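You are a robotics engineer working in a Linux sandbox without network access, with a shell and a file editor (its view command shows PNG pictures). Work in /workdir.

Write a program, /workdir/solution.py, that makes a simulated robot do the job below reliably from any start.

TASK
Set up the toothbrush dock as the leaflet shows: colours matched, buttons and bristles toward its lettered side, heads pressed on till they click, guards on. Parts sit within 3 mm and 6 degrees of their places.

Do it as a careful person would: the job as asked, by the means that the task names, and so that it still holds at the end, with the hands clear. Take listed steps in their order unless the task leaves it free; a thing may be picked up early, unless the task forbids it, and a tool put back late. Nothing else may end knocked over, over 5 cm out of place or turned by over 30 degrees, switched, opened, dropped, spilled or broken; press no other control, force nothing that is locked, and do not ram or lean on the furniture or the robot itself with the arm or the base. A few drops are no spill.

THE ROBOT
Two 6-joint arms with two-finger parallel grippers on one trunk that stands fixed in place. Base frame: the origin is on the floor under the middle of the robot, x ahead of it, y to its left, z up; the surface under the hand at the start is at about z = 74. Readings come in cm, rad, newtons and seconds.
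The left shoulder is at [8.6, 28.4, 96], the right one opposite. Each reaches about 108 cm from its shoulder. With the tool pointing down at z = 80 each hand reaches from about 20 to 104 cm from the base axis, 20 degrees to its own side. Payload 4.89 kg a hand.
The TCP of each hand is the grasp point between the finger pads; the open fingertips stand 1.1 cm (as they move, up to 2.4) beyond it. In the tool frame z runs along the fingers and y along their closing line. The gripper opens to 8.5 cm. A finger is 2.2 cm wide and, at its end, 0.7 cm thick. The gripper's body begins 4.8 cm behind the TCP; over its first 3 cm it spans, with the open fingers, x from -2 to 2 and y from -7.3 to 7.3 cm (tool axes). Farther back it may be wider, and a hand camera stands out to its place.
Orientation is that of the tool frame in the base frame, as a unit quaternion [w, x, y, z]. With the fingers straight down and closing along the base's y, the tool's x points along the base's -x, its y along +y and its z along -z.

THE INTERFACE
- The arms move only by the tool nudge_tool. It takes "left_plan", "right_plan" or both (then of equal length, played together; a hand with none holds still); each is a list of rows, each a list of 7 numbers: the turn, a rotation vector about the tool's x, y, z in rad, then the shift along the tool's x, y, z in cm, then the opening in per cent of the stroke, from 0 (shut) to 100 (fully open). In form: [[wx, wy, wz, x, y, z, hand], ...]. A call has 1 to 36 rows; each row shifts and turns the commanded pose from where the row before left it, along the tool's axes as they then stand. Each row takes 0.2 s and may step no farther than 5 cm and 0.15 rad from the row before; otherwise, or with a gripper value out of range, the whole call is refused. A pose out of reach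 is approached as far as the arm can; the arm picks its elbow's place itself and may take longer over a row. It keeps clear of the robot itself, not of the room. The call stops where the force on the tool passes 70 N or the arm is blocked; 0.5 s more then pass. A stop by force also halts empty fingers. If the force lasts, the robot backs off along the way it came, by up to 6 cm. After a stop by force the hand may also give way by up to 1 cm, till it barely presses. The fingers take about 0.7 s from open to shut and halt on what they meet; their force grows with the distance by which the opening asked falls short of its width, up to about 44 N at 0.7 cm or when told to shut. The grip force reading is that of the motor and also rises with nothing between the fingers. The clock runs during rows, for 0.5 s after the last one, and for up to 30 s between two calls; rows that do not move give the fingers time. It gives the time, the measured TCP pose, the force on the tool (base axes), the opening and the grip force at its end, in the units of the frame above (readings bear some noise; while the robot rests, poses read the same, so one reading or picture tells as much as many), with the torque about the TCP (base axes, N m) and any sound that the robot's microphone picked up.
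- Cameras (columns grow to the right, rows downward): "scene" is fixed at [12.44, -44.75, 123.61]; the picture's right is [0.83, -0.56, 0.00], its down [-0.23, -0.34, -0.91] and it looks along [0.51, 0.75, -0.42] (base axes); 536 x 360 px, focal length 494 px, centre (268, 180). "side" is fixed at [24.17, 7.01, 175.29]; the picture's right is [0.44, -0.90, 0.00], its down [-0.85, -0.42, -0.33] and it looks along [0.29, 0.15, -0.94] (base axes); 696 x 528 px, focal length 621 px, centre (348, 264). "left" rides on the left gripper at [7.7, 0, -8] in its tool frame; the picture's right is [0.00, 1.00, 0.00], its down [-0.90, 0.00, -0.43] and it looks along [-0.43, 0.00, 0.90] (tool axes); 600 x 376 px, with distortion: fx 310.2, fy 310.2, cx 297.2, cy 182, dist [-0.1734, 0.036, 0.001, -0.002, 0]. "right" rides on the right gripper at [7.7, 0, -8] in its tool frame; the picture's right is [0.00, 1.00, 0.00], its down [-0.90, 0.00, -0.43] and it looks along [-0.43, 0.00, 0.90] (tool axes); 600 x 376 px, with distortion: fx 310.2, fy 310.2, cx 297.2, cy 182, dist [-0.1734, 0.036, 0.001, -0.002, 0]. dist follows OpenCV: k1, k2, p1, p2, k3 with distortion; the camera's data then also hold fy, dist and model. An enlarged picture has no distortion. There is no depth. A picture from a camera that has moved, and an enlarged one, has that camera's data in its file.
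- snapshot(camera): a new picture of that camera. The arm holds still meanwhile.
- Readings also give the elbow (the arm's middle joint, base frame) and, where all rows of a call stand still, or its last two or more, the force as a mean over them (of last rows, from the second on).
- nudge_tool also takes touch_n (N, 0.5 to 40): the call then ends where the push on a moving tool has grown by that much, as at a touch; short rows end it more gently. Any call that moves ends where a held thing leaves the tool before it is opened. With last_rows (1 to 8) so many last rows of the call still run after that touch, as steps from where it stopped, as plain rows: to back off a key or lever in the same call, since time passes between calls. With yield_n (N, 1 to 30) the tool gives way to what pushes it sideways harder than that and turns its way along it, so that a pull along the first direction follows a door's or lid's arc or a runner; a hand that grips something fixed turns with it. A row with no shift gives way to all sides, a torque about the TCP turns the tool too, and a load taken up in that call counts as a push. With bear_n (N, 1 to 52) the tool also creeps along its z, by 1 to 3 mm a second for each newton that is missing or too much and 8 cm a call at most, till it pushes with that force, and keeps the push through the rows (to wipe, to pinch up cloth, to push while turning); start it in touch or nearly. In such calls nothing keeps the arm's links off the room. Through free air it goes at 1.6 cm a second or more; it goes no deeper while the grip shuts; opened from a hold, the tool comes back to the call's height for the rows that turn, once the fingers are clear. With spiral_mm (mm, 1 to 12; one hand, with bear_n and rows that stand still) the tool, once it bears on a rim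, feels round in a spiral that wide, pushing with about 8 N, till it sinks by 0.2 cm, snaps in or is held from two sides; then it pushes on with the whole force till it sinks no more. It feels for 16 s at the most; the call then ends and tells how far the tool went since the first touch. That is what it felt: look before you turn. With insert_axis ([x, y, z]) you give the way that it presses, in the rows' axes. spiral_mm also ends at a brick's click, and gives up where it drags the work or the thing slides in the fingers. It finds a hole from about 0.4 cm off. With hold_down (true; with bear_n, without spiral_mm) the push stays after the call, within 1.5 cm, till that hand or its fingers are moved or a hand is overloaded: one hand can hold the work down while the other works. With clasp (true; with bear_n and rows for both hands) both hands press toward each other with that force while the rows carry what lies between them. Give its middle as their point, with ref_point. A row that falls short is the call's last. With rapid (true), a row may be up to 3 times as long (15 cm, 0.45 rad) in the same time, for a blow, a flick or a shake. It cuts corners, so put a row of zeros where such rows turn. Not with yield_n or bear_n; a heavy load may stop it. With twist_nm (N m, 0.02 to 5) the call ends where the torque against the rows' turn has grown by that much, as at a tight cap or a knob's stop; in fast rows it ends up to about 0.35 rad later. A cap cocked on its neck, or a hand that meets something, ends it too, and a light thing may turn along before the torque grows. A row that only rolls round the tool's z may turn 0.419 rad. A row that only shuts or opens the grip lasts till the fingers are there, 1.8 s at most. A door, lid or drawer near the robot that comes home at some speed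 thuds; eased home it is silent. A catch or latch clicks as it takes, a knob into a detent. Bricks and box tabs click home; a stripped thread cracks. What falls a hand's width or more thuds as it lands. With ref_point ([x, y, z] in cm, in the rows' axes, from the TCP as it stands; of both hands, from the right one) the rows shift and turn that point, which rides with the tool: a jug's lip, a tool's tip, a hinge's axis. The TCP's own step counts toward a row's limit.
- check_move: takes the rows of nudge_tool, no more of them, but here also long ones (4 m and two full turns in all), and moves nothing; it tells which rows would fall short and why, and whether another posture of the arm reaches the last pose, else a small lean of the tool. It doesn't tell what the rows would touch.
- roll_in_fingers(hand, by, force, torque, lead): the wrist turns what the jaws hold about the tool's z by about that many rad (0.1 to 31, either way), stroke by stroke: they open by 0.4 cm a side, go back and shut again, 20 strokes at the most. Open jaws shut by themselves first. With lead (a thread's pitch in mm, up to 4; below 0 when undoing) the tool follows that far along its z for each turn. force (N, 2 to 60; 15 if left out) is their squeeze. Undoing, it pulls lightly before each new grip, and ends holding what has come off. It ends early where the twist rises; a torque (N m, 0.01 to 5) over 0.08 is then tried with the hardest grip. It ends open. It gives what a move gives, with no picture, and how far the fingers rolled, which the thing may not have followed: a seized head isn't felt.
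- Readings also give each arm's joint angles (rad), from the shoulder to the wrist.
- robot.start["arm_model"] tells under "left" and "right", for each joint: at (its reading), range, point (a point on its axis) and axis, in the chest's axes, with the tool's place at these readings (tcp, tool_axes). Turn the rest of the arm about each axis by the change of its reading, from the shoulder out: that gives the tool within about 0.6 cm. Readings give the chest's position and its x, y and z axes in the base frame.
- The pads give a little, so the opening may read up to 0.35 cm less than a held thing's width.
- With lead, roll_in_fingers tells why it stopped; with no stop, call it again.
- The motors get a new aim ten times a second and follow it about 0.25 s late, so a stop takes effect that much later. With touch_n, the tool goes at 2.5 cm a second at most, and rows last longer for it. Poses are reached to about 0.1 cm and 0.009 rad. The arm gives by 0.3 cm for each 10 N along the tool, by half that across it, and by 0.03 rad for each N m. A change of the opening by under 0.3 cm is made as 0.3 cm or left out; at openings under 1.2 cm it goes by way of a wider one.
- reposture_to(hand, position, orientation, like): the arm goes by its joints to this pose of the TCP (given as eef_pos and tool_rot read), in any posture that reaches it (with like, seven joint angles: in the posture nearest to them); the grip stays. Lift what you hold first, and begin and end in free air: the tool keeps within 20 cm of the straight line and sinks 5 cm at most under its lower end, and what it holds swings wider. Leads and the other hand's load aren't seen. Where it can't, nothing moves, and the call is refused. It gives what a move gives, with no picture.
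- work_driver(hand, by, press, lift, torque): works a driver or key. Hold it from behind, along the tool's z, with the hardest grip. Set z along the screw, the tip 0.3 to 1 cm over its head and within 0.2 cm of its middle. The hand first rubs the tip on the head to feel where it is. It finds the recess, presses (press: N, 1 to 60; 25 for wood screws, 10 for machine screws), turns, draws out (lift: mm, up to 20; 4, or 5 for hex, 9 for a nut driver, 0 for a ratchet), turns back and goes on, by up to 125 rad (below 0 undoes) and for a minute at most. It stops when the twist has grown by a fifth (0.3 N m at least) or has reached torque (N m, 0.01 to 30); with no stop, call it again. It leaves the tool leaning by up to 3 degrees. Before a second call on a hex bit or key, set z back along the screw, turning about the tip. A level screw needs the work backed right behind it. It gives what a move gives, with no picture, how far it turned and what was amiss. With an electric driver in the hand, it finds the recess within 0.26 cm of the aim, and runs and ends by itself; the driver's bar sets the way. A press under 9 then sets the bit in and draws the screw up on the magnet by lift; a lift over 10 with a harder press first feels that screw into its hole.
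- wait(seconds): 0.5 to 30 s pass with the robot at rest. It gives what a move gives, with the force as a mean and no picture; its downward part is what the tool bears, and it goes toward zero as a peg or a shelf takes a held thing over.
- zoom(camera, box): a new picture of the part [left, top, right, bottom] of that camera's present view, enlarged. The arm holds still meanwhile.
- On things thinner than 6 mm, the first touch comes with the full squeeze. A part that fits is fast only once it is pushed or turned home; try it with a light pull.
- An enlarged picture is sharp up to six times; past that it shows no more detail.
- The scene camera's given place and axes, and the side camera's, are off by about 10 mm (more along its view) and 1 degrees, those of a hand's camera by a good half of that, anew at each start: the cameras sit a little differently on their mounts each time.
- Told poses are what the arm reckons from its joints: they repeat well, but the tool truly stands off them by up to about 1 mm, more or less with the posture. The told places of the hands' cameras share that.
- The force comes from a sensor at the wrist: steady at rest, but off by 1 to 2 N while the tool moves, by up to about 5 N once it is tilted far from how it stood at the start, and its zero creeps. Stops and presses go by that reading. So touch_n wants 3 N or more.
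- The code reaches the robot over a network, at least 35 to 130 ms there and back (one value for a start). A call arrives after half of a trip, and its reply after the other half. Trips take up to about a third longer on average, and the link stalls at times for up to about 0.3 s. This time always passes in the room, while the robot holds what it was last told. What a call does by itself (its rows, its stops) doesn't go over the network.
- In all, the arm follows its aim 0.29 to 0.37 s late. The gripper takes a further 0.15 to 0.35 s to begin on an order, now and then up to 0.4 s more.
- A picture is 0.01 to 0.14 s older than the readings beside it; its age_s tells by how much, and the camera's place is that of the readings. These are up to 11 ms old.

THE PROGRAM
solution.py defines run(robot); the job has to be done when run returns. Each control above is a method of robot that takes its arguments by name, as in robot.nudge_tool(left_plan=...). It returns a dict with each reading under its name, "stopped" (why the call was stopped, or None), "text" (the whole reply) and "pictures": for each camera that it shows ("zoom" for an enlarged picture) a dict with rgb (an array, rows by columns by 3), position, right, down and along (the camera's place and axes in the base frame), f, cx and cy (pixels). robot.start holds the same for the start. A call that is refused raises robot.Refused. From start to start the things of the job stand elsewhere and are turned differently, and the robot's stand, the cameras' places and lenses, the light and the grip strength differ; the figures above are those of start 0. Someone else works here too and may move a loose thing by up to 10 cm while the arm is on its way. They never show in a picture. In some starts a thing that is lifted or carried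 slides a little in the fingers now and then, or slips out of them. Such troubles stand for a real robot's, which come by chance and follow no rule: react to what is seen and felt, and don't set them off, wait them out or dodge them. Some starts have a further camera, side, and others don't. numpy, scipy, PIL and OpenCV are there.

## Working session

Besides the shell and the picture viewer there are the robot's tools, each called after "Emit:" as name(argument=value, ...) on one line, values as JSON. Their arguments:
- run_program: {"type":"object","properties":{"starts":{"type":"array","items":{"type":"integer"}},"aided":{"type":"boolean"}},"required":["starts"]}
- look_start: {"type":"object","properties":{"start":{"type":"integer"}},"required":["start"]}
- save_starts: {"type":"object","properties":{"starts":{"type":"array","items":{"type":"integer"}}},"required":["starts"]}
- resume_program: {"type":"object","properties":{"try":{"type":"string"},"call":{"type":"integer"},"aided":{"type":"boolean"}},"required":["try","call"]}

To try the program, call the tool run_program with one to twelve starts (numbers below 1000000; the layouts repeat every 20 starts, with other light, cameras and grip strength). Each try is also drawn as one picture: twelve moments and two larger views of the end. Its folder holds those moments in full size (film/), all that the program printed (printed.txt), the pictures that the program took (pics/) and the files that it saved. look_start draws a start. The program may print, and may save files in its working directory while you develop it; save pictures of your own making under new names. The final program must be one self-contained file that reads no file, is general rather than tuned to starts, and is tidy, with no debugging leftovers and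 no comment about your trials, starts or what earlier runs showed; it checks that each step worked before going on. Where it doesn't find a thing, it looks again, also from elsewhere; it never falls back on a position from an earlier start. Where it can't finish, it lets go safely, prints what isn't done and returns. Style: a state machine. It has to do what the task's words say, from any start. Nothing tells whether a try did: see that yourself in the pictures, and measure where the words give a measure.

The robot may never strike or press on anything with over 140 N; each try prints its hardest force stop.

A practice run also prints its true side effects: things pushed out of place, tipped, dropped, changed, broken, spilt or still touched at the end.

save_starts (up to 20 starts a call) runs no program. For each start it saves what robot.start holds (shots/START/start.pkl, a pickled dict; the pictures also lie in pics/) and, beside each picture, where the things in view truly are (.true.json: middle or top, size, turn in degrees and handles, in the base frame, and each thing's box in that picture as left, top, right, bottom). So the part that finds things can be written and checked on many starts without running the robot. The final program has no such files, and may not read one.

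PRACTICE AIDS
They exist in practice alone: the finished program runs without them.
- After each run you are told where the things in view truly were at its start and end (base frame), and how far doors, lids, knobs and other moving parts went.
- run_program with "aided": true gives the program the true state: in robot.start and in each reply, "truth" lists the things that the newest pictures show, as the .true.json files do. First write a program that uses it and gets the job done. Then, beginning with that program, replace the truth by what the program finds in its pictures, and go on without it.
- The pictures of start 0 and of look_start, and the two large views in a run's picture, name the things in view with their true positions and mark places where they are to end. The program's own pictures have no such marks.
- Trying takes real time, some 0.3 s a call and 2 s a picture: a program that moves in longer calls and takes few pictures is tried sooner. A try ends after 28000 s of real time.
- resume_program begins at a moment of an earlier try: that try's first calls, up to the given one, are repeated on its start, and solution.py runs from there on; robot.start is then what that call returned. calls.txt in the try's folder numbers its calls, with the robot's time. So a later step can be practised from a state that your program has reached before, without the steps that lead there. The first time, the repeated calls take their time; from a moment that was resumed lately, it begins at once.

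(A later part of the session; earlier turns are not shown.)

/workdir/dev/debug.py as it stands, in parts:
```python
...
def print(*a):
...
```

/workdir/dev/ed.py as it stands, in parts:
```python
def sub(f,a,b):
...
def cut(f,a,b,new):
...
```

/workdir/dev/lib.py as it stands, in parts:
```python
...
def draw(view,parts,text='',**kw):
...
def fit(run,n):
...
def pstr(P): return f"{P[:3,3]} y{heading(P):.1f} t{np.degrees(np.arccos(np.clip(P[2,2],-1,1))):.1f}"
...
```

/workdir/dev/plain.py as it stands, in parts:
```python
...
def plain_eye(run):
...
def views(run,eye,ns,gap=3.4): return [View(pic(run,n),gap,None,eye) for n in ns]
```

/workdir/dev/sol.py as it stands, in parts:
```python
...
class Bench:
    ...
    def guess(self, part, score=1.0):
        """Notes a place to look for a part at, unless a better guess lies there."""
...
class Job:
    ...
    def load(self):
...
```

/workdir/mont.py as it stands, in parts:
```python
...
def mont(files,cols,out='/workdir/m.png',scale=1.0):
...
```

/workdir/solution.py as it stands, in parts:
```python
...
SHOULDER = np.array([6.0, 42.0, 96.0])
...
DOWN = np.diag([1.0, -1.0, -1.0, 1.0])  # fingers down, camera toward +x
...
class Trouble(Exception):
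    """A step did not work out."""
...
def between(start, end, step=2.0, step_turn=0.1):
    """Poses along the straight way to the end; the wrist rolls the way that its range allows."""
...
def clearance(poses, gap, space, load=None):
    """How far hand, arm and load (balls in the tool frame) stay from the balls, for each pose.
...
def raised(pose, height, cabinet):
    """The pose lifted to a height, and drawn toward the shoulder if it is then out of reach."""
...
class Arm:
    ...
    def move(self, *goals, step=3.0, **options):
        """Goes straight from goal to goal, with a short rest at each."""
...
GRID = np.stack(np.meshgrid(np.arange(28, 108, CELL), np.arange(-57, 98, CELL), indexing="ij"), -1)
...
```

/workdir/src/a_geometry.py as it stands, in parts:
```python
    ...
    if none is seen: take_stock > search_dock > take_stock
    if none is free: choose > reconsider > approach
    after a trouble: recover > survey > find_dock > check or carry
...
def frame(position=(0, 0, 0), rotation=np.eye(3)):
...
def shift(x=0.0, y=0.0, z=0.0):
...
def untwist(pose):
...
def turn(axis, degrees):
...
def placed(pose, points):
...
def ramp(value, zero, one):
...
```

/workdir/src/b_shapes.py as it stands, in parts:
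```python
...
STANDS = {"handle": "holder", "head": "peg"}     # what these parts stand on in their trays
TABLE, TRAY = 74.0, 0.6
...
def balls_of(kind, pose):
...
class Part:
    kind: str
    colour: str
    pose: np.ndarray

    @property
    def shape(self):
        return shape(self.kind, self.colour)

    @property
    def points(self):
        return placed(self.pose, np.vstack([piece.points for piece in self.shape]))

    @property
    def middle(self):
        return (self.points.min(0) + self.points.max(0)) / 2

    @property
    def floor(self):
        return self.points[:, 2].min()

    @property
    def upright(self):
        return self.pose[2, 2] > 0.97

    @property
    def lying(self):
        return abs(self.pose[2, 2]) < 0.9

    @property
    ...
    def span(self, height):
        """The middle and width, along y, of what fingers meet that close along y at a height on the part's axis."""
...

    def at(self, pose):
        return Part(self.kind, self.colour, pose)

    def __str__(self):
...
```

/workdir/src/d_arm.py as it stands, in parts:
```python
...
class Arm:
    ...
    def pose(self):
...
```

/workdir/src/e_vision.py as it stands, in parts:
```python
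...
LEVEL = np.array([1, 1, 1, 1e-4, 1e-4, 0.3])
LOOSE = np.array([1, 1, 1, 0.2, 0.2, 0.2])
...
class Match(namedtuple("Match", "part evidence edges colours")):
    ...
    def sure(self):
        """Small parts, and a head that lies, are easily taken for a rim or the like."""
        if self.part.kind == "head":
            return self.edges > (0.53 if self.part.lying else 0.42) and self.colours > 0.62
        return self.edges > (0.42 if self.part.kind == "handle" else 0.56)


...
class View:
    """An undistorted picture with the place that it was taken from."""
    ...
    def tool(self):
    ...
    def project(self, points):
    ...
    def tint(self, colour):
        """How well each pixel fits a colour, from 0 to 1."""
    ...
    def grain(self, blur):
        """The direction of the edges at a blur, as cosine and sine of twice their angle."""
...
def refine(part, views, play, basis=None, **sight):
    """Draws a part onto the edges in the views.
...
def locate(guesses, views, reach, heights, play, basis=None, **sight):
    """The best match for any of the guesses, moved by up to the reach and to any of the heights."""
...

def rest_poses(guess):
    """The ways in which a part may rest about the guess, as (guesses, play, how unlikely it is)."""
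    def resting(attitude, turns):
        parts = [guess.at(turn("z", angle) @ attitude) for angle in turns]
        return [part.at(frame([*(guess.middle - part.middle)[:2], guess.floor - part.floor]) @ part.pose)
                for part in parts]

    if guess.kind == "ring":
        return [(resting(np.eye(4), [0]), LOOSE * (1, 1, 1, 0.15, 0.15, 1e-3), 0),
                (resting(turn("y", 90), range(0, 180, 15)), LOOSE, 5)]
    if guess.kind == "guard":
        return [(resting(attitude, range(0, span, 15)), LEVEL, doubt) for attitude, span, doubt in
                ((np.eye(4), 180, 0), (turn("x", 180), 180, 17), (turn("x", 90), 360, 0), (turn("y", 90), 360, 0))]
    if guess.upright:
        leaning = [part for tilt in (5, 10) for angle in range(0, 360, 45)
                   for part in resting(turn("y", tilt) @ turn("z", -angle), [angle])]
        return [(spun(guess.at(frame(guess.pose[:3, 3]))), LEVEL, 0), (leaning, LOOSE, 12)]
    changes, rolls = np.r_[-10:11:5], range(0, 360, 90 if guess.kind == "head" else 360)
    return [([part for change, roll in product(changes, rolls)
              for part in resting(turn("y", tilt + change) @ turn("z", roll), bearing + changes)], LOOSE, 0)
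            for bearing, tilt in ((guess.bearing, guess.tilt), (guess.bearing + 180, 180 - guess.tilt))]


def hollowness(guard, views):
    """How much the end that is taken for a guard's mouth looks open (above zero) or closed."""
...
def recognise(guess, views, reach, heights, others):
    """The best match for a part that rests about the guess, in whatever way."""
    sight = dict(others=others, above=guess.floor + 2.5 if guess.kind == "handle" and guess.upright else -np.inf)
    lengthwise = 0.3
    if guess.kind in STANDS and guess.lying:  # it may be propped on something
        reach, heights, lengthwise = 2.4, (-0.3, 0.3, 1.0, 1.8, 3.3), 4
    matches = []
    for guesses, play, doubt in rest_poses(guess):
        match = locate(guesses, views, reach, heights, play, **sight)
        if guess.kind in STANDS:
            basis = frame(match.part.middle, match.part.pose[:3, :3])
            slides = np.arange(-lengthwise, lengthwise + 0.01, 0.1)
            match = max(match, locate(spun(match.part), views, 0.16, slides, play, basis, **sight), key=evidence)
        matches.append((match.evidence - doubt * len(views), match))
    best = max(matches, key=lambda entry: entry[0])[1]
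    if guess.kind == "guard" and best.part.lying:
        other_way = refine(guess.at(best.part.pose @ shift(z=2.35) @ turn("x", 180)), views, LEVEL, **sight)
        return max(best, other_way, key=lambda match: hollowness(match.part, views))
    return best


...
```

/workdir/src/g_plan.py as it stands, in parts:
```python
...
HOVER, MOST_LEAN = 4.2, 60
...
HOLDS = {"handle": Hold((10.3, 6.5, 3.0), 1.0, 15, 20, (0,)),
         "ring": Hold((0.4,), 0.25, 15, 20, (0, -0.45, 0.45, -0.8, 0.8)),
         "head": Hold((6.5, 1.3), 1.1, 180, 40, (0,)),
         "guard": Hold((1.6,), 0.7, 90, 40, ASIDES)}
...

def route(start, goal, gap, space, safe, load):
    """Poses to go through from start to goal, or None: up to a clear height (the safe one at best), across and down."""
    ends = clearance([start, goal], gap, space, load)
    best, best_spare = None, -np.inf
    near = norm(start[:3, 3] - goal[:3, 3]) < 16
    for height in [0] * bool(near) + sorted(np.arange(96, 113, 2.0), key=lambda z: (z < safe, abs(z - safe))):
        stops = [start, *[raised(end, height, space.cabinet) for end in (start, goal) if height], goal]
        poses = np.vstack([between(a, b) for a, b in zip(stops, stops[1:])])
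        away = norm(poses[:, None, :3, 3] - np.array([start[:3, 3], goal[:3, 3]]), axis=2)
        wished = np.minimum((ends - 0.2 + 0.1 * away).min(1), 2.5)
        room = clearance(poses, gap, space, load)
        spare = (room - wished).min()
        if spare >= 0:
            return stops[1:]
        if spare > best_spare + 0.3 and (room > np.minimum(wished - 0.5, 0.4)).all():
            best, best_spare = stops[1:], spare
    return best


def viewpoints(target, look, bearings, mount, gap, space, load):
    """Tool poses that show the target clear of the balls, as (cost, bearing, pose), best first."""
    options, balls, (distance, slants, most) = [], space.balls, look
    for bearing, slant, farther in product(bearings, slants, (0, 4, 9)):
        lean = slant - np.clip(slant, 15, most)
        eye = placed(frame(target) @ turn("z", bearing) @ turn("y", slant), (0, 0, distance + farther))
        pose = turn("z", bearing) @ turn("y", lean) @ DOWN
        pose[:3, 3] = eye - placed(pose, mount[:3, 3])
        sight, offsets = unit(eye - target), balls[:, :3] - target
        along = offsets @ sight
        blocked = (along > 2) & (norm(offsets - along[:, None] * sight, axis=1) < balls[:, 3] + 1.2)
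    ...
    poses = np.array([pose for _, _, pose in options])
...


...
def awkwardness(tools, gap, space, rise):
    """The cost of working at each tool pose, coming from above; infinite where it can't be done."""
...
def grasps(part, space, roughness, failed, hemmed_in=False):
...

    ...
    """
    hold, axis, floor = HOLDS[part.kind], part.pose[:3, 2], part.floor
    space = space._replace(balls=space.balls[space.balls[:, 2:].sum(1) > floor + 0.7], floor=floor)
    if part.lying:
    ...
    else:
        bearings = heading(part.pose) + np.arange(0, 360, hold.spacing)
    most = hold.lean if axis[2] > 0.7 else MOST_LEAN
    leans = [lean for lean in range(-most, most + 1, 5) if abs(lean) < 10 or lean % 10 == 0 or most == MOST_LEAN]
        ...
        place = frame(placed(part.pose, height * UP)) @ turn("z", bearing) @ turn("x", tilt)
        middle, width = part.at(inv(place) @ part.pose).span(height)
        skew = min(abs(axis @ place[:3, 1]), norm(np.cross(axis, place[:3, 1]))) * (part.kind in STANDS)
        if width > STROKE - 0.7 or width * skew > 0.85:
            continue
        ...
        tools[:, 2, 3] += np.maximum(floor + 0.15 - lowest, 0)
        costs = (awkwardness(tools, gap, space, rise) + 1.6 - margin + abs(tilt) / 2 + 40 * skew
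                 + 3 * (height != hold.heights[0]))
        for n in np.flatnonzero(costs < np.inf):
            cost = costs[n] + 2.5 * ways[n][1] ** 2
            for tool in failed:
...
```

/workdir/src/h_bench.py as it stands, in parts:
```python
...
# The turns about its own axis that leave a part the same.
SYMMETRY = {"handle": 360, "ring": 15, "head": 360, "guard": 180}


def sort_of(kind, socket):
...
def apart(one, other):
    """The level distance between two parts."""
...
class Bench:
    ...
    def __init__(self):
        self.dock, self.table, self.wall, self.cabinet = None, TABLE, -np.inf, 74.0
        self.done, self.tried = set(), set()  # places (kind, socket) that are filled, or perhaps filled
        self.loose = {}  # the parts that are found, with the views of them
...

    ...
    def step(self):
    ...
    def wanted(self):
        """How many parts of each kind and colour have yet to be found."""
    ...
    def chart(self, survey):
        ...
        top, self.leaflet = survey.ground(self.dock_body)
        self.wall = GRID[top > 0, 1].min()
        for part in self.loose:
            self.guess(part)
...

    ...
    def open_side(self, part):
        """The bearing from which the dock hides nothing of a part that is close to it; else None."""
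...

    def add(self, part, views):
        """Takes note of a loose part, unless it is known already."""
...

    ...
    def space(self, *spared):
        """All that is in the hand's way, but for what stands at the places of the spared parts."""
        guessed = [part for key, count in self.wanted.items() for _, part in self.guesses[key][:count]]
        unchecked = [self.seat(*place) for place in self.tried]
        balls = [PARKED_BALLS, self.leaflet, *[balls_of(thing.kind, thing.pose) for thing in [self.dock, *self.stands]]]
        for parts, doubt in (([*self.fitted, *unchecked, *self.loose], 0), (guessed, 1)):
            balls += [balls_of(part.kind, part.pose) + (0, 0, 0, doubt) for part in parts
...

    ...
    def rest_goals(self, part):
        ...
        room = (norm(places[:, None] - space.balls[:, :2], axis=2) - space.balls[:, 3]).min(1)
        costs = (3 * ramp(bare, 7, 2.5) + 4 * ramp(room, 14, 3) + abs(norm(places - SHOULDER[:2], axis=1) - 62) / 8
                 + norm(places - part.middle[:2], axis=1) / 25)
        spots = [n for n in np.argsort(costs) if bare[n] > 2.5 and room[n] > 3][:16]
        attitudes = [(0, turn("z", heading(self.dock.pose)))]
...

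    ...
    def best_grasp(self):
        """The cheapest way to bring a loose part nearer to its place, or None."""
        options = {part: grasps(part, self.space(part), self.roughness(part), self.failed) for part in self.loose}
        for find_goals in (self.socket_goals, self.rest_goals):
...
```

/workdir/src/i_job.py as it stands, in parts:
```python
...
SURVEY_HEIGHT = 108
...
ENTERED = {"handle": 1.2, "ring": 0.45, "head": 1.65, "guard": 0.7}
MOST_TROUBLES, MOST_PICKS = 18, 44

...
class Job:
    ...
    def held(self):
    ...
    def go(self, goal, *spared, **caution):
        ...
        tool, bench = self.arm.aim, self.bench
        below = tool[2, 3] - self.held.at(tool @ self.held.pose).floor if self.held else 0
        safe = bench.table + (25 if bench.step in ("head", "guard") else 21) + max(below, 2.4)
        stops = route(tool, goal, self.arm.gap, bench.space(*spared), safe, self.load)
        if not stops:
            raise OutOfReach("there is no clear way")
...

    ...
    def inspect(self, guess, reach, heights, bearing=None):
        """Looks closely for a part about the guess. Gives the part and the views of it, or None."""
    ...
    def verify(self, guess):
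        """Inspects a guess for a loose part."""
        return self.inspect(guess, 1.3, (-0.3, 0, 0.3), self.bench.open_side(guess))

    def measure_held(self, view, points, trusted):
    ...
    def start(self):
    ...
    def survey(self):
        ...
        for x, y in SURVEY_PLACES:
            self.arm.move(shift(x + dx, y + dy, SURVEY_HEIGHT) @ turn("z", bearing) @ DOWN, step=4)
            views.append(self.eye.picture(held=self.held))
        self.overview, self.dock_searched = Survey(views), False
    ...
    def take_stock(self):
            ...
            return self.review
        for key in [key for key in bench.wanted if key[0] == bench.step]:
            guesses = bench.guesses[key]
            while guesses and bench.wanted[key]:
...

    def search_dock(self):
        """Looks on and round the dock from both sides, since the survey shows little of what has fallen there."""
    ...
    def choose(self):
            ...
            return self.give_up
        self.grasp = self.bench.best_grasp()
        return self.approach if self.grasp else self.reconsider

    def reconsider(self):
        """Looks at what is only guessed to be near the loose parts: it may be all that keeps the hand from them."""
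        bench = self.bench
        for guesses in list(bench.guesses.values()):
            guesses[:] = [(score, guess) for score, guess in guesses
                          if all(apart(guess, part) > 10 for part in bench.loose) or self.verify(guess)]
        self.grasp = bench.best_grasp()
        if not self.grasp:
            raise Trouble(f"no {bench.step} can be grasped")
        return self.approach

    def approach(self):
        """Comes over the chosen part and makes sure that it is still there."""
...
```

View /workdir/m.png

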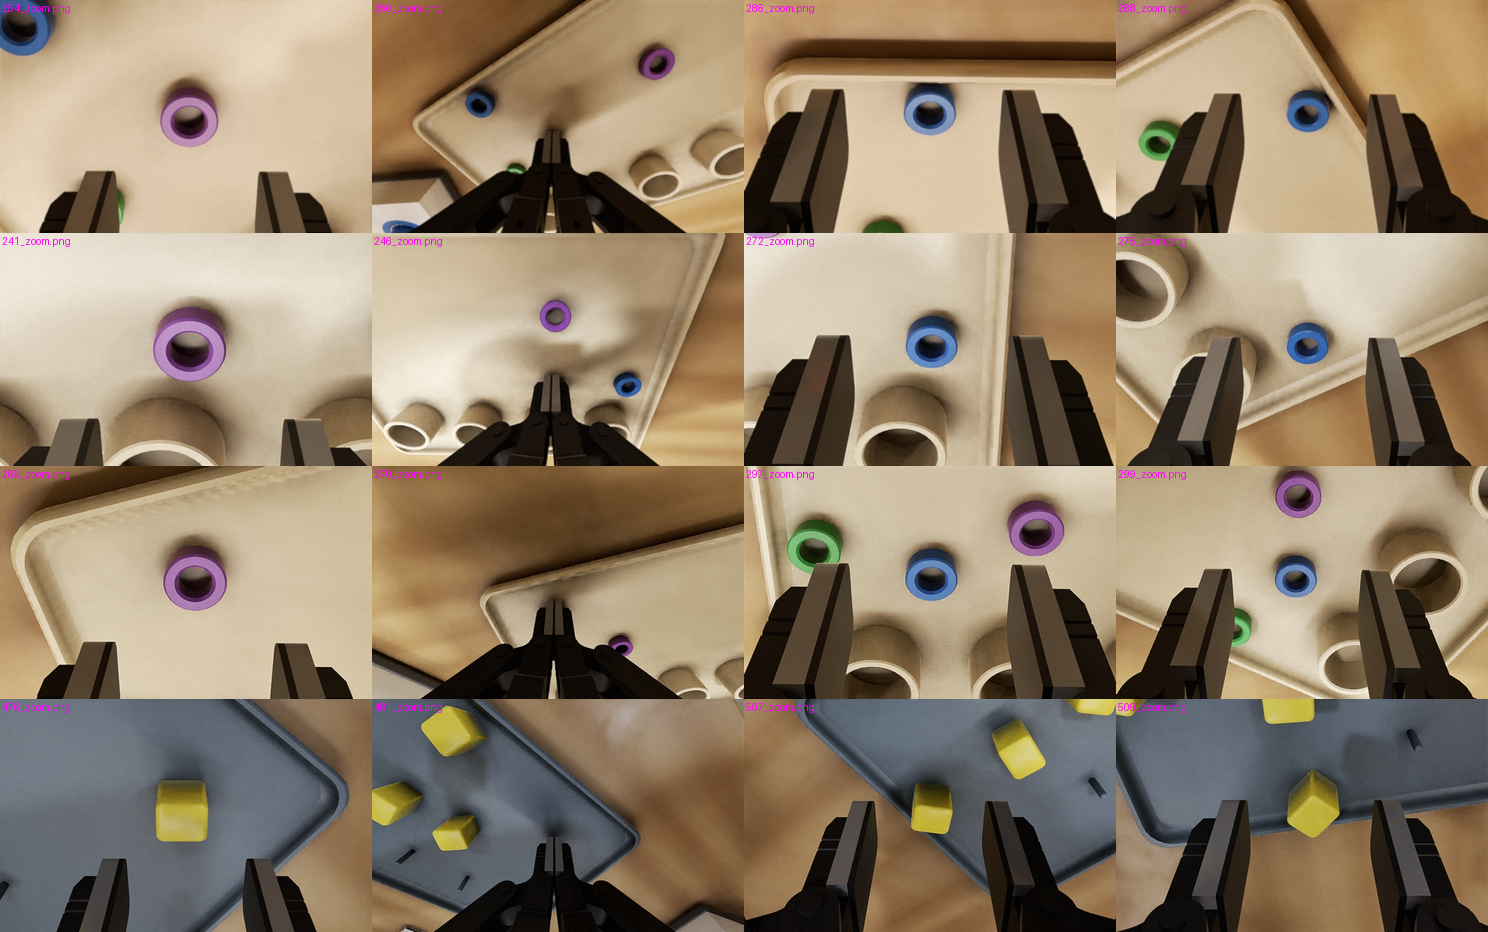

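```bash
cd /workdir && cat dev/ed.py && python3 - <<'E'
exec(open('dev/ed.py').read())
# --- vision
sub('src/e_vision.py','''        """Small parts, and a head that lies, are easily taken for a rim or the like."""
        if self.part.kind == "head":
            return self.edges > (0.53 if self.part.lying else 0.42) and self.colours > 0.62
        return self.edges > (0.42 if self.part.kind == "handle" else 0.56)
''','''        """Small parts, a head that lies and whatever shows little are easily taken for a rim or the like."""
        edges, colours = {"handle": (0.42, 0), "ring": (0.56, 0), "guard": (0.56, 0.25),
                          "head": (0.53 if self.part.lying else 0.42, 0.62)}[self.part.kind]
        return self.evidence > 15 and self.edges > edges and self.colours >= colours
''')
sub('src/e_vision.py','''def rest_poses(guess):
    """The ways in which a part may rest about the guess, as (guesses, play, how unlikely it is)."""
    def resting(attitude, turns):
        parts = [guess.at(turn("z", angle) @ attitude) for angle in turns]
        return [part.at(frame([*(guess.middle - part.middle)[:2], guess.floor - part.floor]) @ part.pose)
                for part in parts]

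    if guess.kind == "ring":
        return [(resting(np.eye(4), [0]), LOOSE * (1, 1, 1, 0.15, 0.15, 1e-3), 0),
                (resting(turn("y", 90), range(0, 180, 15)), LOOSE, 5)]
    if guess.kind == "guard":
        return [(resting(attitude, range(0, span, 15)), LEVEL, doubt) for attitude, span, doubt in
                ((np.eye(4), 180, 0), (turn("x", 180), 180, 17), (turn("x", 90), 360, 0), (turn("y", 90), 360, 0))]
    if guess.upright:
        leaning = [part for tilt in (5, 10) for angle in range(0, 360, 45)
                   for part in resting(turn("y", tilt) @ turn("z", -angle), [angle])]
''','''def resting(guess, attitude, turns):
    """A part in an attitude, turned about the vertical by each of the turns, on the ground of the guess."""
    parts = [guess.at(turn("z", angle) @ attitude) for angle in turns]
    return [part.at(frame([*(guess.middle - part.middle)[:2], guess.floor - part.floor]) @ part.pose) for part in parts]


def propped(guess):
    """The ways in which a ring or guard may lean on a rim or the like."""
    edges = [np.eye(4)]
    if guess.kind == "guard":
        edges += [turn("z", 90), turn("x", 90)]
    return [part for edge, tilt in product(edges, (18, 36, 54, 72))
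            for part in resting(guess, turn("y", tilt) @ edge, range(0, 360, 15))]


def rest_poses(guess):
    """The ways in which a part may rest about the guess, as (guesses, play, how unlikely it is)."""
    if guess.kind == "ring":
        return [(resting(guess, np.eye(4), [0]), LOOSE * (1, 1, 1, 0.15, 0.15, 1e-3), 0),
                (resting(guess, turn("y", 90), range(0, 180, 15)), LOOSE, 5)]
    if guess.kind == "guard":
        return [(resting(guess, attitude, range(0, span, 15)), LEVEL, doubt) for attitude, span, doubt in
                ((np.eye(4), 180, 0), (turn("x", 180), 180, 17), (turn("x", 90), 360, 0), (turn("y", 90), 360, 0))]
    if guess.upright:
        leaning = [part for tilt in (5, 10) for angle in range(0, 360, 45)
                   for part in resting(guess, turn("y", tilt) @ turn("z", -angle), [angle])]
''')
sub('src/e_vision.py','''              for part in resting(turn("y", tilt + change) @ turn("z", roll), bearing + changes)], LOOSE, 0)''',
'''              for part in resting(guess, turn("y", tilt + change) @ turn("z", roll), bearing + changes)], LOOSE, 0)''')
sub('src/e_vision.py','''    if guess.kind == "guard" and best.part.lying:
''','''    if guess.kind not in STANDS and best.edges < 0.7 and best.colours > 0.25:
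        leaning = locate(propped(guess.at(best.part.pose)), views, 0.8, (-0.4, 0, 0.4), LOOSE, **sight)
        if leaning.edges > best.edges + 0.08 and leaning.evidence > best.evidence:
            best = leaning
    if guess.kind == "guard" and abs(best.part.pose[2, 2]) < 0.99:
''')
E
cat > dev/t47.py <<'E'
from plain import *
run='041_start118'; eye,dock=plain_eye(run); ims=[]
for ns in ((1035,1037),(1065,1067),(1069,1071),(1108,1110),(1112,1114),(1151,1153),(1151,1153,1155),(1157,1159),(1239,1241),(1243,1245),(1413,1415),(1419,1421)):
    V=views(run,eye,ns); g=Part('guard',None,shift(44.4,-18.8,74.4)); t=time.time()
    m=recognise(g,V,1.3,(-.3,0,.3),[]); print(ns,pstr(m.part.pose),m.part.pose[:3,2],np.array(m[1:]),m.sure,round(time.time()-t,1), round(hollowness(m.part,V),2),round(hollowness(m.part.at(m.part.pose@shift(z=2.35)@turn('x',180)),V),2))
E
cd dev; python3 t47.py
```

```text
def sub(f,a,b):
    f='/workdir/'+f; s=open(f).read(); assert s.count(a)==1,(f,a,s.count(a)); open(f,'w').write(s.replace(a,b))
def cut(f,a,b,new):
    f='/workdir/'+f; s=open(f).read(); i=s.index(a); j=s.index(b,i) if b else len(s); open(f,'w').write(s[:i]+new+s[j:])
(1035, 1037) [ 43.1 -20.1  74.1] y0.0 t0.0 [0. 0. 1.] [0. 0. 0.] False 0.2 0 -0.68
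(1065, 1067) [ 45.568 -19.029  75.383] y-94.7 t72.3 [-0.947  0.104  0.303] [157.38    0.902   0.968] True 4.3 0 0.05
(1069, 1071) [ 45.486 -19.024  75.418] y-95.4 t68.8 [-0.925  0.114  0.361] [133.01    0.892   0.912] True 3.9 0 -0.07
(1108, 1110) [ 45.458 -19.018  75.36 ] y-95.9 t69.6 [-0.93   0.114  0.348] [154.198   0.908   0.921] True 4.2 0 0.08
(1112, 1114) [ 45.454 -18.997  75.361] y-95.1 t68.4 [-0.923  0.11   0.368] [132.143   0.934   0.858] True 4.1 0 0.07
(1151, 1153) [ 45.546 -19.029  75.345] y-94.7 t70.4 [-0.937  0.1    0.335] [162.321   0.917   0.979] True 4.1 0 0.07
(1151, 1153, 1155) [ 45.498 -19.012  75.361] y-95.3 t68.8 [-0.926  0.112  0.362] [225.15    0.899   0.904] True 6.3 0 -0.01
(1157, 1159) [ 45.519 -19.061  75.324] y-95.6 t68.8 [-0.925  0.115  0.362] [144.44    0.909   0.966] True 4.0 0 0.01
(1239, 1241) [ 45.465 -19.003  75.367] y-95.6 t69.5 [-0.93   0.115  0.35 ] [152.099   0.9     0.908] True 4.0 0 0.05
(1243, 1245) [ 45.444 -18.981  75.392] y-95.2 t68.1 [-0.921  0.109  0.373] [129.406   0.929   0.839] True 4.0 0 0.08
(1413, 1415) [ 45.533 -19.051  75.317] y-94.6 t70.3 [-0.936  0.099  0.337] [163.093   0.921   0.979] True 3.9 0 0.03
(1419, 1421) [ 45.543 -19.03   75.372] y-94.9 t71.8 [-0.945  0.098  0.313] [134.885   0.917   0.891] True 3.8 0 -0.01
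```

```bash
cd /workdir && cat > dev/t48.py <<'E'
from plain import *
run='041_start118'; eye,dock=plain_eye(run); ims=[]
edge = np.array([(x, y, 0) for x, y in product(np.linspace(-1, 1, 7), repeat=2) if max(abs(x), abs(y)) == 1])
for ns in ((1065,1067),(1112,1114),(1243,1245)):
    V=views(run,eye,ns); g=Part('guard',None,shift(44.4,-18.8,74.4))
    m=recognise(g,V,1.3,(-.3,0,.3),[]); f=m.part.at(m.part.pose@shift(z=2.35)@turn('x',180)); o=refine(f,V,LEVEL)
    print([round(hollowness(f,[v]),2) for v in V],[round(hollowness(o.part,[v]),2) for v in V],np.array(o[1:]))
    for v in V:
        im=draw(v,[m.part])
        for size in ((0.6,.45,0),(.93,.78,0)):
            for u in v.project(placed(f.pose,edge*size)): cv2.circle(im,(int(u[0]),int(u[1])),1,(0,0,255),-1)
        c=v.project(m.part.middle).astype(int); ims.append(cv2.resize(im[c[1]-70:c[1]+70,c[0]-80:c[0]+80],None,fx=2.5,fy=2.5))
mont(ims,3)
E
cd dev; python3 t48.py
```

```text
[np.float32(0.05), 0] [np.float32(-0.23), 0] [158.287   0.68    0.949]
[np.float32(-0.04), np.float32(0.11)] [np.float32(-0.24), np.float32(-0.24)] [137.796   0.693   0.883]
[np.float32(-0.04), np.float32(0.12)] [np.float32(-0.23), np.float32(-0.25)] [131.678   0.681   0.862]
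```

View /workdir/m.png

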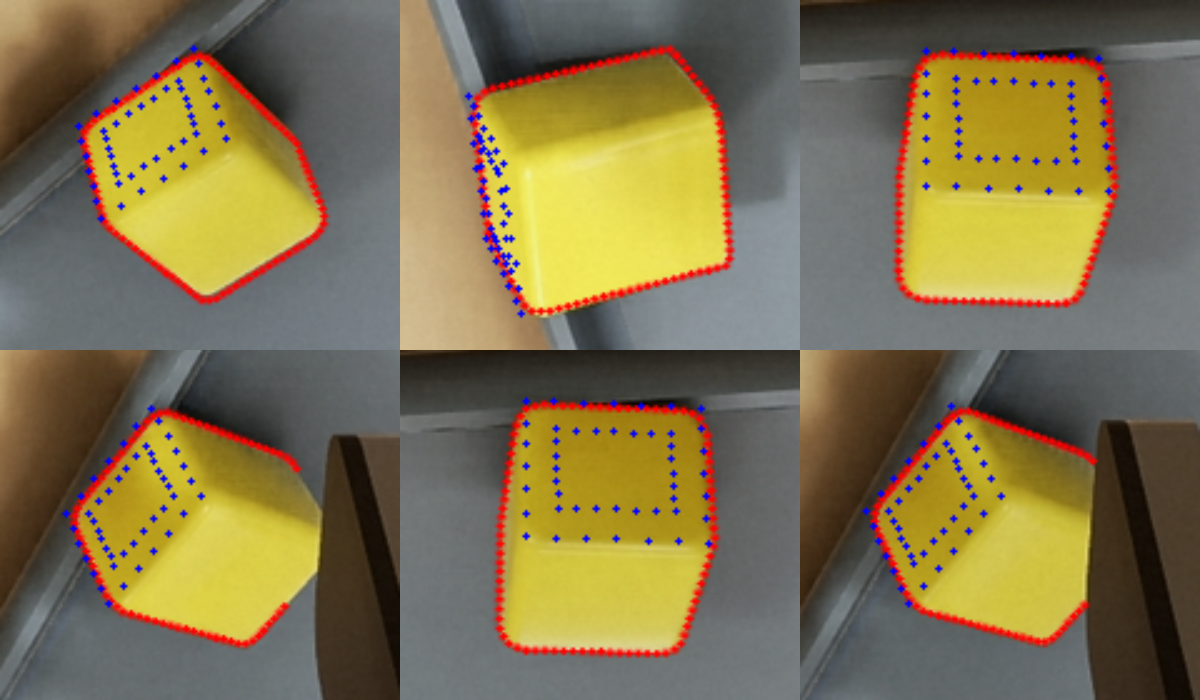

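```bash
cd /workdir && cat > dev/t49.py <<'E'
from plain import *
rows=pickle.load(open('/workdir/dev/t45.pk','rb')); k=0;ch=0
for r in rows:
    if r[3]<0.71 and r[4]>0.22:
        d=fit(r[0],r[1]); m=recognise(d['guess'],d['views'],*d['extra'],d['others']); k+=1
        e=untwist(inv(d['pose'])@m.part.pose)
        if norm(e[:3])>.05 or abs(m.part.tilt-r[9])>1.5 or m.sure!=(r[3]>.56):
            print(r[0],r[1],r[2],'was e%.2f err%.1f floor %.1f t%.0f'%(r[3],r[7],r[8],r[9]),'now',np.array(m[1:]),'t%.0f'%m.part.tilt,m.sure,'moved %.2f'%norm(m.part.middle-d['part'].middle),flush=True)
        View.tint.cache_clear(); View.grain.cache_clear()
print(k)
E
cd dev; timeout 570 python3 t49.py
```

```text
022_start21 36 ring was e0.08 err83.1 floor 73.8 t0 now [32.294  0.319  0.912] t41 False moved 1.08
022_start32 84 ring was e0.66 err0.4 floor 74.2 t1 now [110.694   0.743   0.814] t8 True moved 0.12
022_start32 103 ring was e0.06 err12.3 floor 88.3 t0 now [9.979 0.495 0.297] t19 False moved 0.71
022_start32 106 ring was e0.39 err1.0 floor 87.7 t1 now [20.533  0.608  0.175] t13 True moved 0.39
022_start32 110 ring was e0.30 err19.7 floor 73.7 t83 now [59.421  0.607  0.638] t61 True moved 0.61
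022_start32 120 ring was e0.35 err17.6 floor 73.7 t99 now [51.145  0.442  0.701] t69 False moved 0.71
022_start32 121 ring was e0.12 err22.7 floor 74.3 t85 now [-13.698   0.229   0.255] t66 False moved 1.00
022_start32 137 ring was e0.34 err10.2 floor 73.9 t81 now [44.18   0.498  0.639] t74 False moved 0.45
022_start32 138 ring was e0.45 err0.6 floor 88.1 t0 now [44.752  0.645  0.499] t38 True moved 0.25
022_start32 139 ring was e0.21 err10.7 floor 77.6 t93 now [27.272  0.392  0.812] t57 False moved 1.07
022_start32 155 ring was e0.62 err0.3 floor 88.4 t1 now [59.314  0.759  0.586] t8 True moved 0.17
022_start32 195 ring was e0.08 err15.8 floor 73.8 t0 now [21.692  0.309  0.834] t67 False moved 0.82
022_start32 203 ring was e0.12 err15.3 floor 73.9 t79 now [22.268  0.307  0.837] t68 False moved 1.48
022_start32 205 ring was e0.32 err26.7 floor 73.8 t99 now [43.372  0.469  0.665] t75 False moved 0.82
022_start32 226 ring was e0.08 err15.5 floor 74.1 t0 now [23.005  0.317  0.805] t67 False moved 0.90
022_start32 230 ring was e0.28 err42.4 floor 73.8 t82 now [38.998  0.499  0.573] t58 False moved 0.95
022_start32 231 ring was e0.25 err11.4 floor 77.4 t0 now [27.296  0.464  0.927] t20 False moved 0.67
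022_start37 127 guard was e0.62 err0.1 floor 74.0 t90 now [72.694  0.712  0.456] t90 True moved 0.03
022_start37 128 guard was e0.62 err0.1 floor 74.0 t90 now [123.523   0.677   0.467] t90 True moved 0.04
022_start37 132 guard was e0.65 err0.1 floor 74.0 t90 now [71.768  0.684  0.451] t90 True moved 0.11
023_start19 130 guard was e0.68 err0.1 floor 74.0 t90 now [94.91   0.789  0.54 ] t90 True moved 0.09
023_start19 131 guard was e0.69 err0.1 floor 74.0 t90 now [144.218   0.734   0.492] t90 True moved 0.08
023_start19 135 guard was e0.67 err0.1 floor 74.0 t90 now [117.277   0.805   0.528] t94 True moved 0.16
023_start19 136 guard was e0.66 err0.1 floor 73.9 t90 now [141.026   0.701   0.482] t90 True moved 0.08
023_start30 42 ring was e0.32 err28.4 floor 88.5 t1 now [25.682  0.482  0.6  ] t17 False moved 0.28
78
```

```bash
cd /workdir && python3 - <<'E'
exec(open('dev/ed.py').read())
sub('src/e_vision.py','''        if leaning.edges > best.edges + 0.08 and leaning.evidence > best.evidence:''','''        if leaning.edges > max(best.edges + 0.08, 0.72) and leaning.evidence > best.evidence:''')
# --- shapes
sub('src/b_shapes.py','''    def at(self, pose):
        return Part(self.kind, self.colour, pose)
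''','''    @property
    def skew(self):
        """The sine of the angle by which fingers that close along y are out of square with the part."""
        closing = abs(self.pose[1, :3])
        square = closing.max() if self.kind == "guard" else max(closing[2], norm(closing[:2]))
        return np.sqrt(max(1 - square ** 2, 0))

    def at(self, pose):
        return Part(self.kind, self.colour, pose)
''')
# --- grasps
sub('src/g_plan.py','''        middle, width = part.at(inv(place) @ part.pose).span(height)
        skew = min(abs(axis @ place[:3, 1]), norm(np.cross(axis, place[:3, 1]))) * (part.kind in STANDS)
''','''        local = part.at(inv(place) @ part.pose)
        (middle, width), skew = local.span(height), local.skew * (part.kind in STANDS or not part.upright)
''')
sub('src/g_plan.py','''        costs = (awkwardness(tools, gap, space, rise) + 1.6 - margin + abs(tilt) / 2 + 40 * skew
                 + 3 * (height != hold.heights[0]))
        for n in np.flatnonzero(costs < np.inf):
''','''        upper_tip = np.maximum(lowest, floor + 0.15) + (gap / 2 + 0.75) * abs(place[2, 1])
        costs = (awkwardness(tools, gap, space, rise) + 1.6 - margin + abs(tilt) / 2 + 40 * skew
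                 + 3 * (height != hold.heights[0]))
        for n in np.flatnonzero((costs < np.inf) & (upper_tip < place[2, 3] - 0.2 * bool(tilt))):
''')
sub('src/g_plan.py','''    hold, axis, floor = HOLDS[part.kind], part.pose[:3, 2], part.floor
''','''    hold, floor = HOLDS[part.kind], part.floor
''')
sub('src/g_plan.py','''    most = hold.lean if axis[2] > 0.7 else MOST_LEAN''','''    most = hold.lean if part.tilt < 45 else MOST_LEAN''')
# --- route
cut('src/g_plan.py','def route(','def viewpoints','''def route(start, goal, gap, space, safe, load, inward):
    """Poses to go through from start to goal, or None: up to a clear height (the safe one at best), across and down.

    On the way up the hand goes some way inward, away from the table's edge, if there is room.
    """
    ends = clearance([start, goal], gap, space, load)
    best, best_spare = None, -np.inf
    heights = sorted(np.arange(96, 113, 2.0), key=lambda z: (z < safe, abs(z - safe)))
    ways = [(0, 0)] * bool(norm(start[:3, 3] - goal[:3, 3]) < 16)
    ways += [(heights[0], x) for x in (inward, inward / 2) if x > 1] + [(height, 0) for height in heights]
    for height, x in ways:
        stops = [start, *[raised(end, height, space.cabinet) for end in (shift(x) @ start, goal) if height], goal]
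        poses = np.vstack([between(a, b) for a, b in zip(stops, stops[1:])])
        away = norm(poses[:, None, :3, 3] - np.array([start[:3, 3], goal[:3, 3]]), axis=2)
        wished = np.minimum((ends - 0.2 + 0.1 * away).min(1), 2.5)
        room = clearance(poses, gap, space, load)
        spare = (room - wished).min()
        if spare >= 0:
            return stops[1:]
        if not x and spare > best_spare + 0.3 and (room > np.minimum(wished - 0.5, 0.4)).all():
            best, best_spare = stops[1:], spare
    return best


''')
# --- bench
sub('src/h_bench.py','''        self.dock, self.table, self.wall, self.cabinet = None, TABLE, -np.inf, 74.0
''','''        self.dock, self.table, self.front, self.wall, self.cabinet = None, TABLE, -np.inf, -np.inf, 74.0
''')
sub('src/h_bench.py','''        self.wall = GRID[top > 0, 1].min()
''','''        self.front = np.median(GRID[top.argmax(0)[top.any(0)], 0, 0])
        self.wall = GRID[top > 0, 1].min()
''')
sub('src/h_bench.py','''    @property
    def fitted(self):''','''    @property
    def due(self):
        """The loose parts that belong to the present step."""
        return [part for part in self.loose if part.kind == self.step]

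    @property
    def guessed(self):
        """The best guesses for the parts that have yet to be found."""
        return [part for key, count in self.wanted.items() for _, part in self.guesses[key][:count]]

    @property
    def crowding(self):
        """The guessed parts that may keep the hand from those that are due."""
        return [guess for guess in self.guessed if any(apart(guess, part) < 10 for part in self.due)]

    @property
    def fitted(self):''')
sub('src/h_bench.py','''        guessed = [part for key, count in self.wanted.items() for _, part in self.guesses[key][:count]]
        unchecked''','''        unchecked''')
sub('src/h_bench.py','''*self.loose], 0), (guessed, 1)):''','''*self.loose], 0), (self.guessed, 1)):''')
sub('src/h_bench.py','''self.failed) for part in self.loose}''','''self.failed) for part in self.due}''')
sub('src/h_bench.py','''        costs = (3 * ramp(bare, 7, 2.5) + 4 * ramp(room, 14, 3) + abs(norm(places - SHOULDER[:2], axis=1) - 62) / 8
                 + norm(places - part.middle[:2], axis=1) / 25)
''','''        costs = (3 * ramp(bare, 7, 2.5) + 4 * ramp(room, 14, 3) + 6 * ramp(places[:, 0] - self.front, INLAND, 4)
                 + abs(norm(places - SHOULDER[:2], axis=1) - 62) / 8 + norm(places - part.middle[:2], axis=1) / 25)
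''')
sub('src/h_bench.py','''SYMMETRY = {"handle": 360, "ring": 15, "head": 360, "guard": 180}
''','''SYMMETRY = {"handle": 360, "ring": 15, "head": 360, "guard": 180}
INLAND = 18  # parts are carried and put down this far from the table's edge, where they can be
''')
# --- job
sub('src/i_job.py','''        below = tool[2, 3] - self.held.at(tool @ self.held.pose).floor if self.held else 0
        safe = bench.table + (25 if bench.step in ("head", "guard") else 21) + max(below, 2.4)
        stops = route(tool, goal, self.arm.gap, bench.space(*spared), safe, self.load)
''','''        below, inward = 0, 0
        if self.held:
            part = self.held.at(tool @ self.held.pose)
            below, inward = tool[2, 3] - part.floor, bench.front + INLAND - part.middle[0]
        safe = bench.table + (25 if bench.step in ("head", "guard") else 21) + max(below, 2.4)
        stops = route(tool, goal, self.arm.gap, bench.space(*spared), safe, self.load, inward)
''')
sub('src/i_job.py','''            self.arm.move(shift(x + dx, y + dy, SURVEY_HEIGHT) @ turn("z", bearing) @ DOWN, step=4)
''','''            x = max(x + dx, self.bench.front + 8) if self.held else x + dx  # what is held stays over the table
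            self.arm.move(shift(x, y + dy, SURVEY_HEIGHT) @ turn("z", bearing) @ DOWN, step=4)
''')
cut('src/i_job.py','''        for key in [key for key in bench.wanted if key[0] == bench.step]:
            guesses = bench.guesses[key]''','    def search_dock','''        while guesses := [guess for guess in bench.guessed if guess.kind == bench.step]:
            self.verify(guesses[0])
        if not bench.due and self.dock_searched:
            raise Trouble(f"no {bench.step} is found")
        return self.choose if bench.due else self.search_dock

''')
sub('src/i_job.py','''        """Inspects a guess for a loose part."""
        return self.inspect(guess, 1.3, (-0.3, 0, 0.3), self.bench.open_side(guess))
''','''        """Inspects a guess for a loose part, and puts what is found there in its place."""
        found = self.inspect(guess, 1.3, (-0.3, 0, 0.3), self.bench.open_side(guess))
        self.bench.forget(guess)
        if found:
            self.bench.add(*found)
''')
sub('src/h_bench.py','''    def add(self, part, views):''','''    def forget(self, guess):
        guesses = self.guesses[guess.kind, guess.colour]
        guesses[:] = [entry for entry in guesses if entry[1] is not guess]

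    def add(self, part, views):''')
cut('src/i_job.py','''        self.grasp = self.bench.best_grasp()
        return self.approach if self.grasp else self.reconsider''','    def approach','''        self.grasp = self.bench.best_grasp()
        if self.bench.crowding and (not self.grasp or self.grasp.cost > AWKWARD):
            return self.reconsider
        if not self.grasp:
            raise Trouble(f"no {self.bench.step} can be grasped")
        return self.approach

    def reconsider(self):
        """Looks at what is only guessed to be near the parts that are due: it may leave the hand more room."""
        while self.bench.crowding:
            self.verify(self.bench.crowding[0])
        return self.choose

''')
sub('src/i_job.py','MOST_TROUBLES, MOST_PICKS = 18, 44','AWKWARD = 12  # the cost from which on a grasp is worth a second thought\nMOST_TROUBLES, MOST_PICKS = 18, 50')
sub('src/a_geometry.py','    if none is free: choose > reconsider > approach','    if none is free: choose > reconsider > choose')
E
./build.sh && awk 'length>120' solution.py; cat dev/t5.py; grep -h -o "cost [0-9.]* gap" runs/023*/log.txt | awk '{print int($2/4)*4}' | sort -n | uniq -c
```

```text
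exec(open('/workdir/dev/lib.py').read())
import json
def layout(s):
    th={}
    for f in glob.glob(f'/workdir/shots/{s}/pics/*.true.json'):
        for t in json.load(open(f))['things']: th[(t['name'],tuple(t['centre']))]=t
    parts=truth_parts(th.values())
    heads=sorted([p for p in parts if p.kind=='head'],key=lambda p:-p.pose[1,3])
    parts.append(heads[-1].at(frame(heads[-1].pose[:3,3]-heads[-2].pose[:3,3])@heads[-1].pose)); parts[-1].ttilt=0
    return parts
def mix(parts,rng,W):
    d=[p for p in parts if p.kind=='dock'][0]; o=d.pose.copy(); B=np.vstack([balls_of(p.kind,p.pose) for p in parts if p is not d])
    while True:
        d.pose=shift(*rng.uniform(-4,4,2))@o@turn('z',rng.uniform(0,360)); Q=balls_of('dock',d.pose)
        if (norm(Q[:,None,:2]-B[:,:2],axis=2)-Q[:,3:]-B[:,3]).min()>2.5: break
    x=np.clip(o[0,3]+rng.uniform(-5,5),51,73)-o[0,3]; y=np.clip(W+rng.uniform(-5,5),-52,-35)-W
    for p in parts: p.pose=shift(x,y)@p.pose; p.centre=np.array(getattr(p,'centre',(0,0,0)))+(x,y,0)
    return W+y,o[0,3]+x+21
drop=sys.argv[1]=='drop'
for s in map(int,sys.argv[2:]) if len(sys.argv)>2 else range(20):
    rng=np.random.default_rng(s); parts=layout(s%20); W0={5:-51,18:-51,0:-36,19:-36,1:-46,14:-46,8:-46,11:-46,15:-46,6:-46}.get(s%20,-41); W0,CAB=mix(parts,rng,W0) if s>=20 else (W0,None); b=Bench(); b.dock=[p for p in parts if p.kind=='dock'][0]; D=b.dock.pose[:3,3]; b.cabinet=CAB or D[0]+21; b.wall=W0; at=shift(63,-5,108)@turn('z',180)@DOWN
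    b.leaflet=np.array([(D[0]+22+.4*z,D[1]+y,74+z,2) for y in range(-18,19,3) for z in np.arange(1,28,2.5)])
    free=(GRID[...,0]>D[0]-12)&(GRID[...,0]<D[0]+21)&(GRID[...,1]>D[1]-50)&(GRID[...,1]<D[1]+60)
    for k in ('handle','head'):
        c=np.mean([p.middle for p in parts if p.kind==k],0)-(6,0,0); free&=~(abs(GRID-c[:2])<(10,12)).all(2)
    b.bare=cv2.distanceTransform(free.astype('u1'),cv2.DIST_L2,5)*CELL
    b.roughness=lambda p:(lambda q:np.zeros(q.shape[:2]))
    for p in parts:
        if p.kind!='dock': b.guess(p)
    out=[];t=time.time()
    for kind in STEPS:
        mine=[p for p in parts if p.kind==kind]
        for p in mine:
            if p.ttilt: p.pose=shift(*p.centre)@turn('z',heading(p.pose))@turn('yx'[s%2],90)@shift(z=-1.17); p.pose[2,3]+=74.6-p.floor
            b.add(p,[])
        b.guesses[kind,None]=[]
        if drop:
            p=mine[rng.integers(4)]; del b.loose[p]; B=b.space(p).balls; o=p.middle
            while True:
                att=turn('z',rng.uniform(0,360))@turn('y',rng.choice([90,90,180]) if kind=='guard' else 90)@turn('z',90*rng.integers(4))
                q=p.at(att); at=o[:2]+rng.uniform(0,1)*(D-o)[:2]+rng.normal(0,5,2); q=p.at(frame([*at-q.middle[:2],74-q.floor])@att); Q=balls_of(kind,q.pose)
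                if (norm(Q[:,None,:3]-B[:,:3],axis=2)-Q[:,3:]-B[:,3]).min()>0 and at[0]>D[0]-13: break
            b.loose[q]=[]
        for i in range(8):
            if not b.loose: break
            g=b.best_grasp()
            if not g: q=list(b.loose)[0]; out.append(f'NONE{kind}{placed(inv(b.dock.pose),q.middle).round()}{len(grasps(q,b.space(q),b.roughness(q),[]))}'); break
            safe=74+(25 if kind in ('head','guard') else 21); up=shift(z=g.rise)@g.tool
            st=route(shift(55,15,106)@turn('z',180)@DOWN,up,g.gap,b.space(g.part),safe+2.4,None)
            if not st: out.append('[NOWAY to]')
            held=g.part.at(inv(g.tool)@g.part.pose); del b.loose[g.part]
            goal=b.best_goal(b.socket_goals(g.part),held,g.gap) or b.best_goal(b.rest_goals(g.part),held,g.gap); lean=np.degrees(np.arcsin(-g.tool[2,0]))
            if g.cost>3 or abs(lean)>1: out.append(f"{kind[:2]}{g.cost:.0f}"+(f"/L{lean:.0f}" if abs(lean)>1 else '')+('' if goal.socket else '>up' if goal.part.upright else '>lie'))
            st=route(up,shift(z=HOVER)@goal.part.pose@inv(held.pose),g.gap-1.5,b.space(),safe+max(2.4,g.tool[2,3]-g.part.floor),balls_of(kind,held.pose))
            if not st: out.append('[NOWAY carry]')
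            if goal.socket: b.settle((kind,goal.socket))
            else: b.loose[goal.part.at(shift(z=74-goal.part.floor)@goal.part.pose)]=[]
        if b.loose: out.append('FAIL'); b.loose={}; b.done|={(kind,c) for c in COLOURS}
    print(s,' '.join(out),round(time.time()-t),flush=True)
    133 0
      6 4
      1 32
      1 36
      3 40
      2 52
      1 56
```

```bash
cd /workdir && python3 - <<'E'
exec(open('dev/ed.py').read())
sub('src/g_plan.py','(upper_tip < place[2, 3] - 0.2 * bool(tilt))','(upper_tip < place[2, 3] - 0.15)')
sub('dev/t5.py',"safe+2.4,None)","safe+2.4,None,0)")
sub('dev/t5.py',"balls_of(kind,held.pose))\n","balls_of(kind,held.pose),b.front+INLAND-g.part.middle[0])\n            if st and b.front+INLAND-g.part.middle[0]>2: out.append(f'in{st[0][0,3]-up[0,3]:.0f}/{b.front+INLAND-g.part.middle[0]:.0f}')\n            if not goal.socket: out.append(f'@{goal.part.middle[0]-b.front:.0f}')\n")
sub('dev/t5.py',"b.wall=W0;","b.wall=W0; b.front=D[0]-15;")
E
./build.sh; cd dev; (timeout 570 python3 t5.py drop 0 2 4 6 8 10 12 > /tmp/a.txt 2>&1 & timeout 570 python3 t5.py drop 1 3 5 7 9 18 19 > /tmp/b.txt 2>&1; wait); cat /tmp/a.txt /tmp/b.txt
```

```text
0 ha2/L-5 ha41/L-45>up @29 in5/5 in9/9 ri51>lie in8/6 @20 ri35/L-55>up @20 he41/L-35>up @20 gu2/L-5 [NOWAY to] gu60/L-15>lie @20 [NOWAY carry] gu35/L35>up @20 72
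2 ha2/L-5 ha40/L-35>up @20 in16/16 in2/2 ri54>lie in4/4 @20 ri38/L35>up @20 he55>lie in0/14 @20 he36/L-40>up @20 in4/7 in13/13 gu1/L-5 gu61/L20>lie @20 gu36/L35>up @20 58
4 ha63>lie @17 ha40/L35>up @17 in8/8 in14/14 ri57/L5>lie in6/6 @17 ri37/L35>up @17 he40/L-50>up @17 in3/7 in-0/3 gu1/L5 gu40/L35>up in0/8 @17 44
6 ha38/L35>up @28 in13/13 in7/7 in4/4 ri52>lie in5/5 @24 ri35/L-55>up @24 he54>lie @24 he35/L-45>up @24 in6/6 in12/12 gu37/L-55>up @24 [NOWAY carry] 54
8 ha46/L30>up @22 in13/13 in6/6 ri37/L35>up in7/7 @22 he37/L35>up in0/12 @22 in4/5 gu1/L-5 gu2/L-5 in7/7 gu43/L35>up in0/10 @22 45
10 ha2/L-5 ha41/L-45>up @28 in6/6 in13/13 in7/7 ri38/L35>up in11/11 @19 he59>lie in0/3 @19 he37/L-45>up @19 in9/9 in14/14 in5/5 gu54/L-55>lie in0/9 @19 gu38/L35>up @19 56
12 ha38/L-45>up in9/9 @18 in14/14 in5/5 ri38/L35>up @24 he67/L-30>lie @21 he37/L-45>up @21 in3/3 gu65/L-25>lie in0/8 @21 gu37/L-55>up @21 51
1 ha67/L-5>lie @25 ha36/L-45>up @25 in5/5 in7/7 ri40/L-55>up in2/2 @22 he37/L-40>up @19 in7/7 in4/4 in2/2 gu52/L35>lie in7/10 @16 gu36/L35>up in2/2 @19 gu2/L-5 100
3 in4/4 ha2/L-5 in3/3 in3/3 ha36/L-45>up in8/8 @20 in10/10 in15/15 in15/15 ri42/L35>up in4/4 @20 in3/3 in3/3 in3/3 he55>lie @29 he36/L-45>up @29 in7/14 in12/12 gu1/L-5 in8/8 gu62/L-30>lie in0/3 @20 gu35/L35>up @20 51
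5 in2/2 ha42/L30>up in4/4 @19 in10/10 in8/8 in7/7 ri53>lie in13/13 @19 ri36/L-55>up @19 he3/L-10 he33/L30>up @19 he55/L-5>lie @19 he36/L35>up @19 in2/5 gu2/L-10 in2/6 gu4/L10 in-2/3 gu74/L-20>lie @19 gu51/L-55>lie @19 gu36/L35>up @19 62
7 ha2/L-5 ha42/L-45>up in0/5 @20 in15/15 in10/10 in5/5 ri38/L-55>up in7/14 @17 he2/L5 he2/L10 he67/L-30>lie @20 he39/L-45>up @20 in6/13 gu3/L-5 gu40/L-55>up in0/6 @20 50
9 ha38/L35>up @18 in11/11 ri53>lie @18 ri37/L30>up @18 NONEhead[-6.  0. -3.]0 FAIL in2/2 in10/10 in3/3 gu55>lie in0/15 @18 gu37/L35>up @18 81
18 ha2/L-5 ha38/L-45>up in5/5 @26 in10/10 in4/4 in3/3 ri37/L35>up in5/5 @26 he37/L-40>up @26 in6/6 in10/10 in2/2 gu56/L-55>lie in-4/3 @26 gu35/L35>up @26 63
19 ha48/L-35>up in7/7 @28 in8/8 in14/14 ri54>lie in13/13 @28 ri37/L-55>up @28 in2/2 he58/L-5>lie @19 he38/L35>up @19 in10/10 in12/12 gu1/L-5 in7/7 gu60/L-55>lie @28 gu37/L35>up @28 73
```

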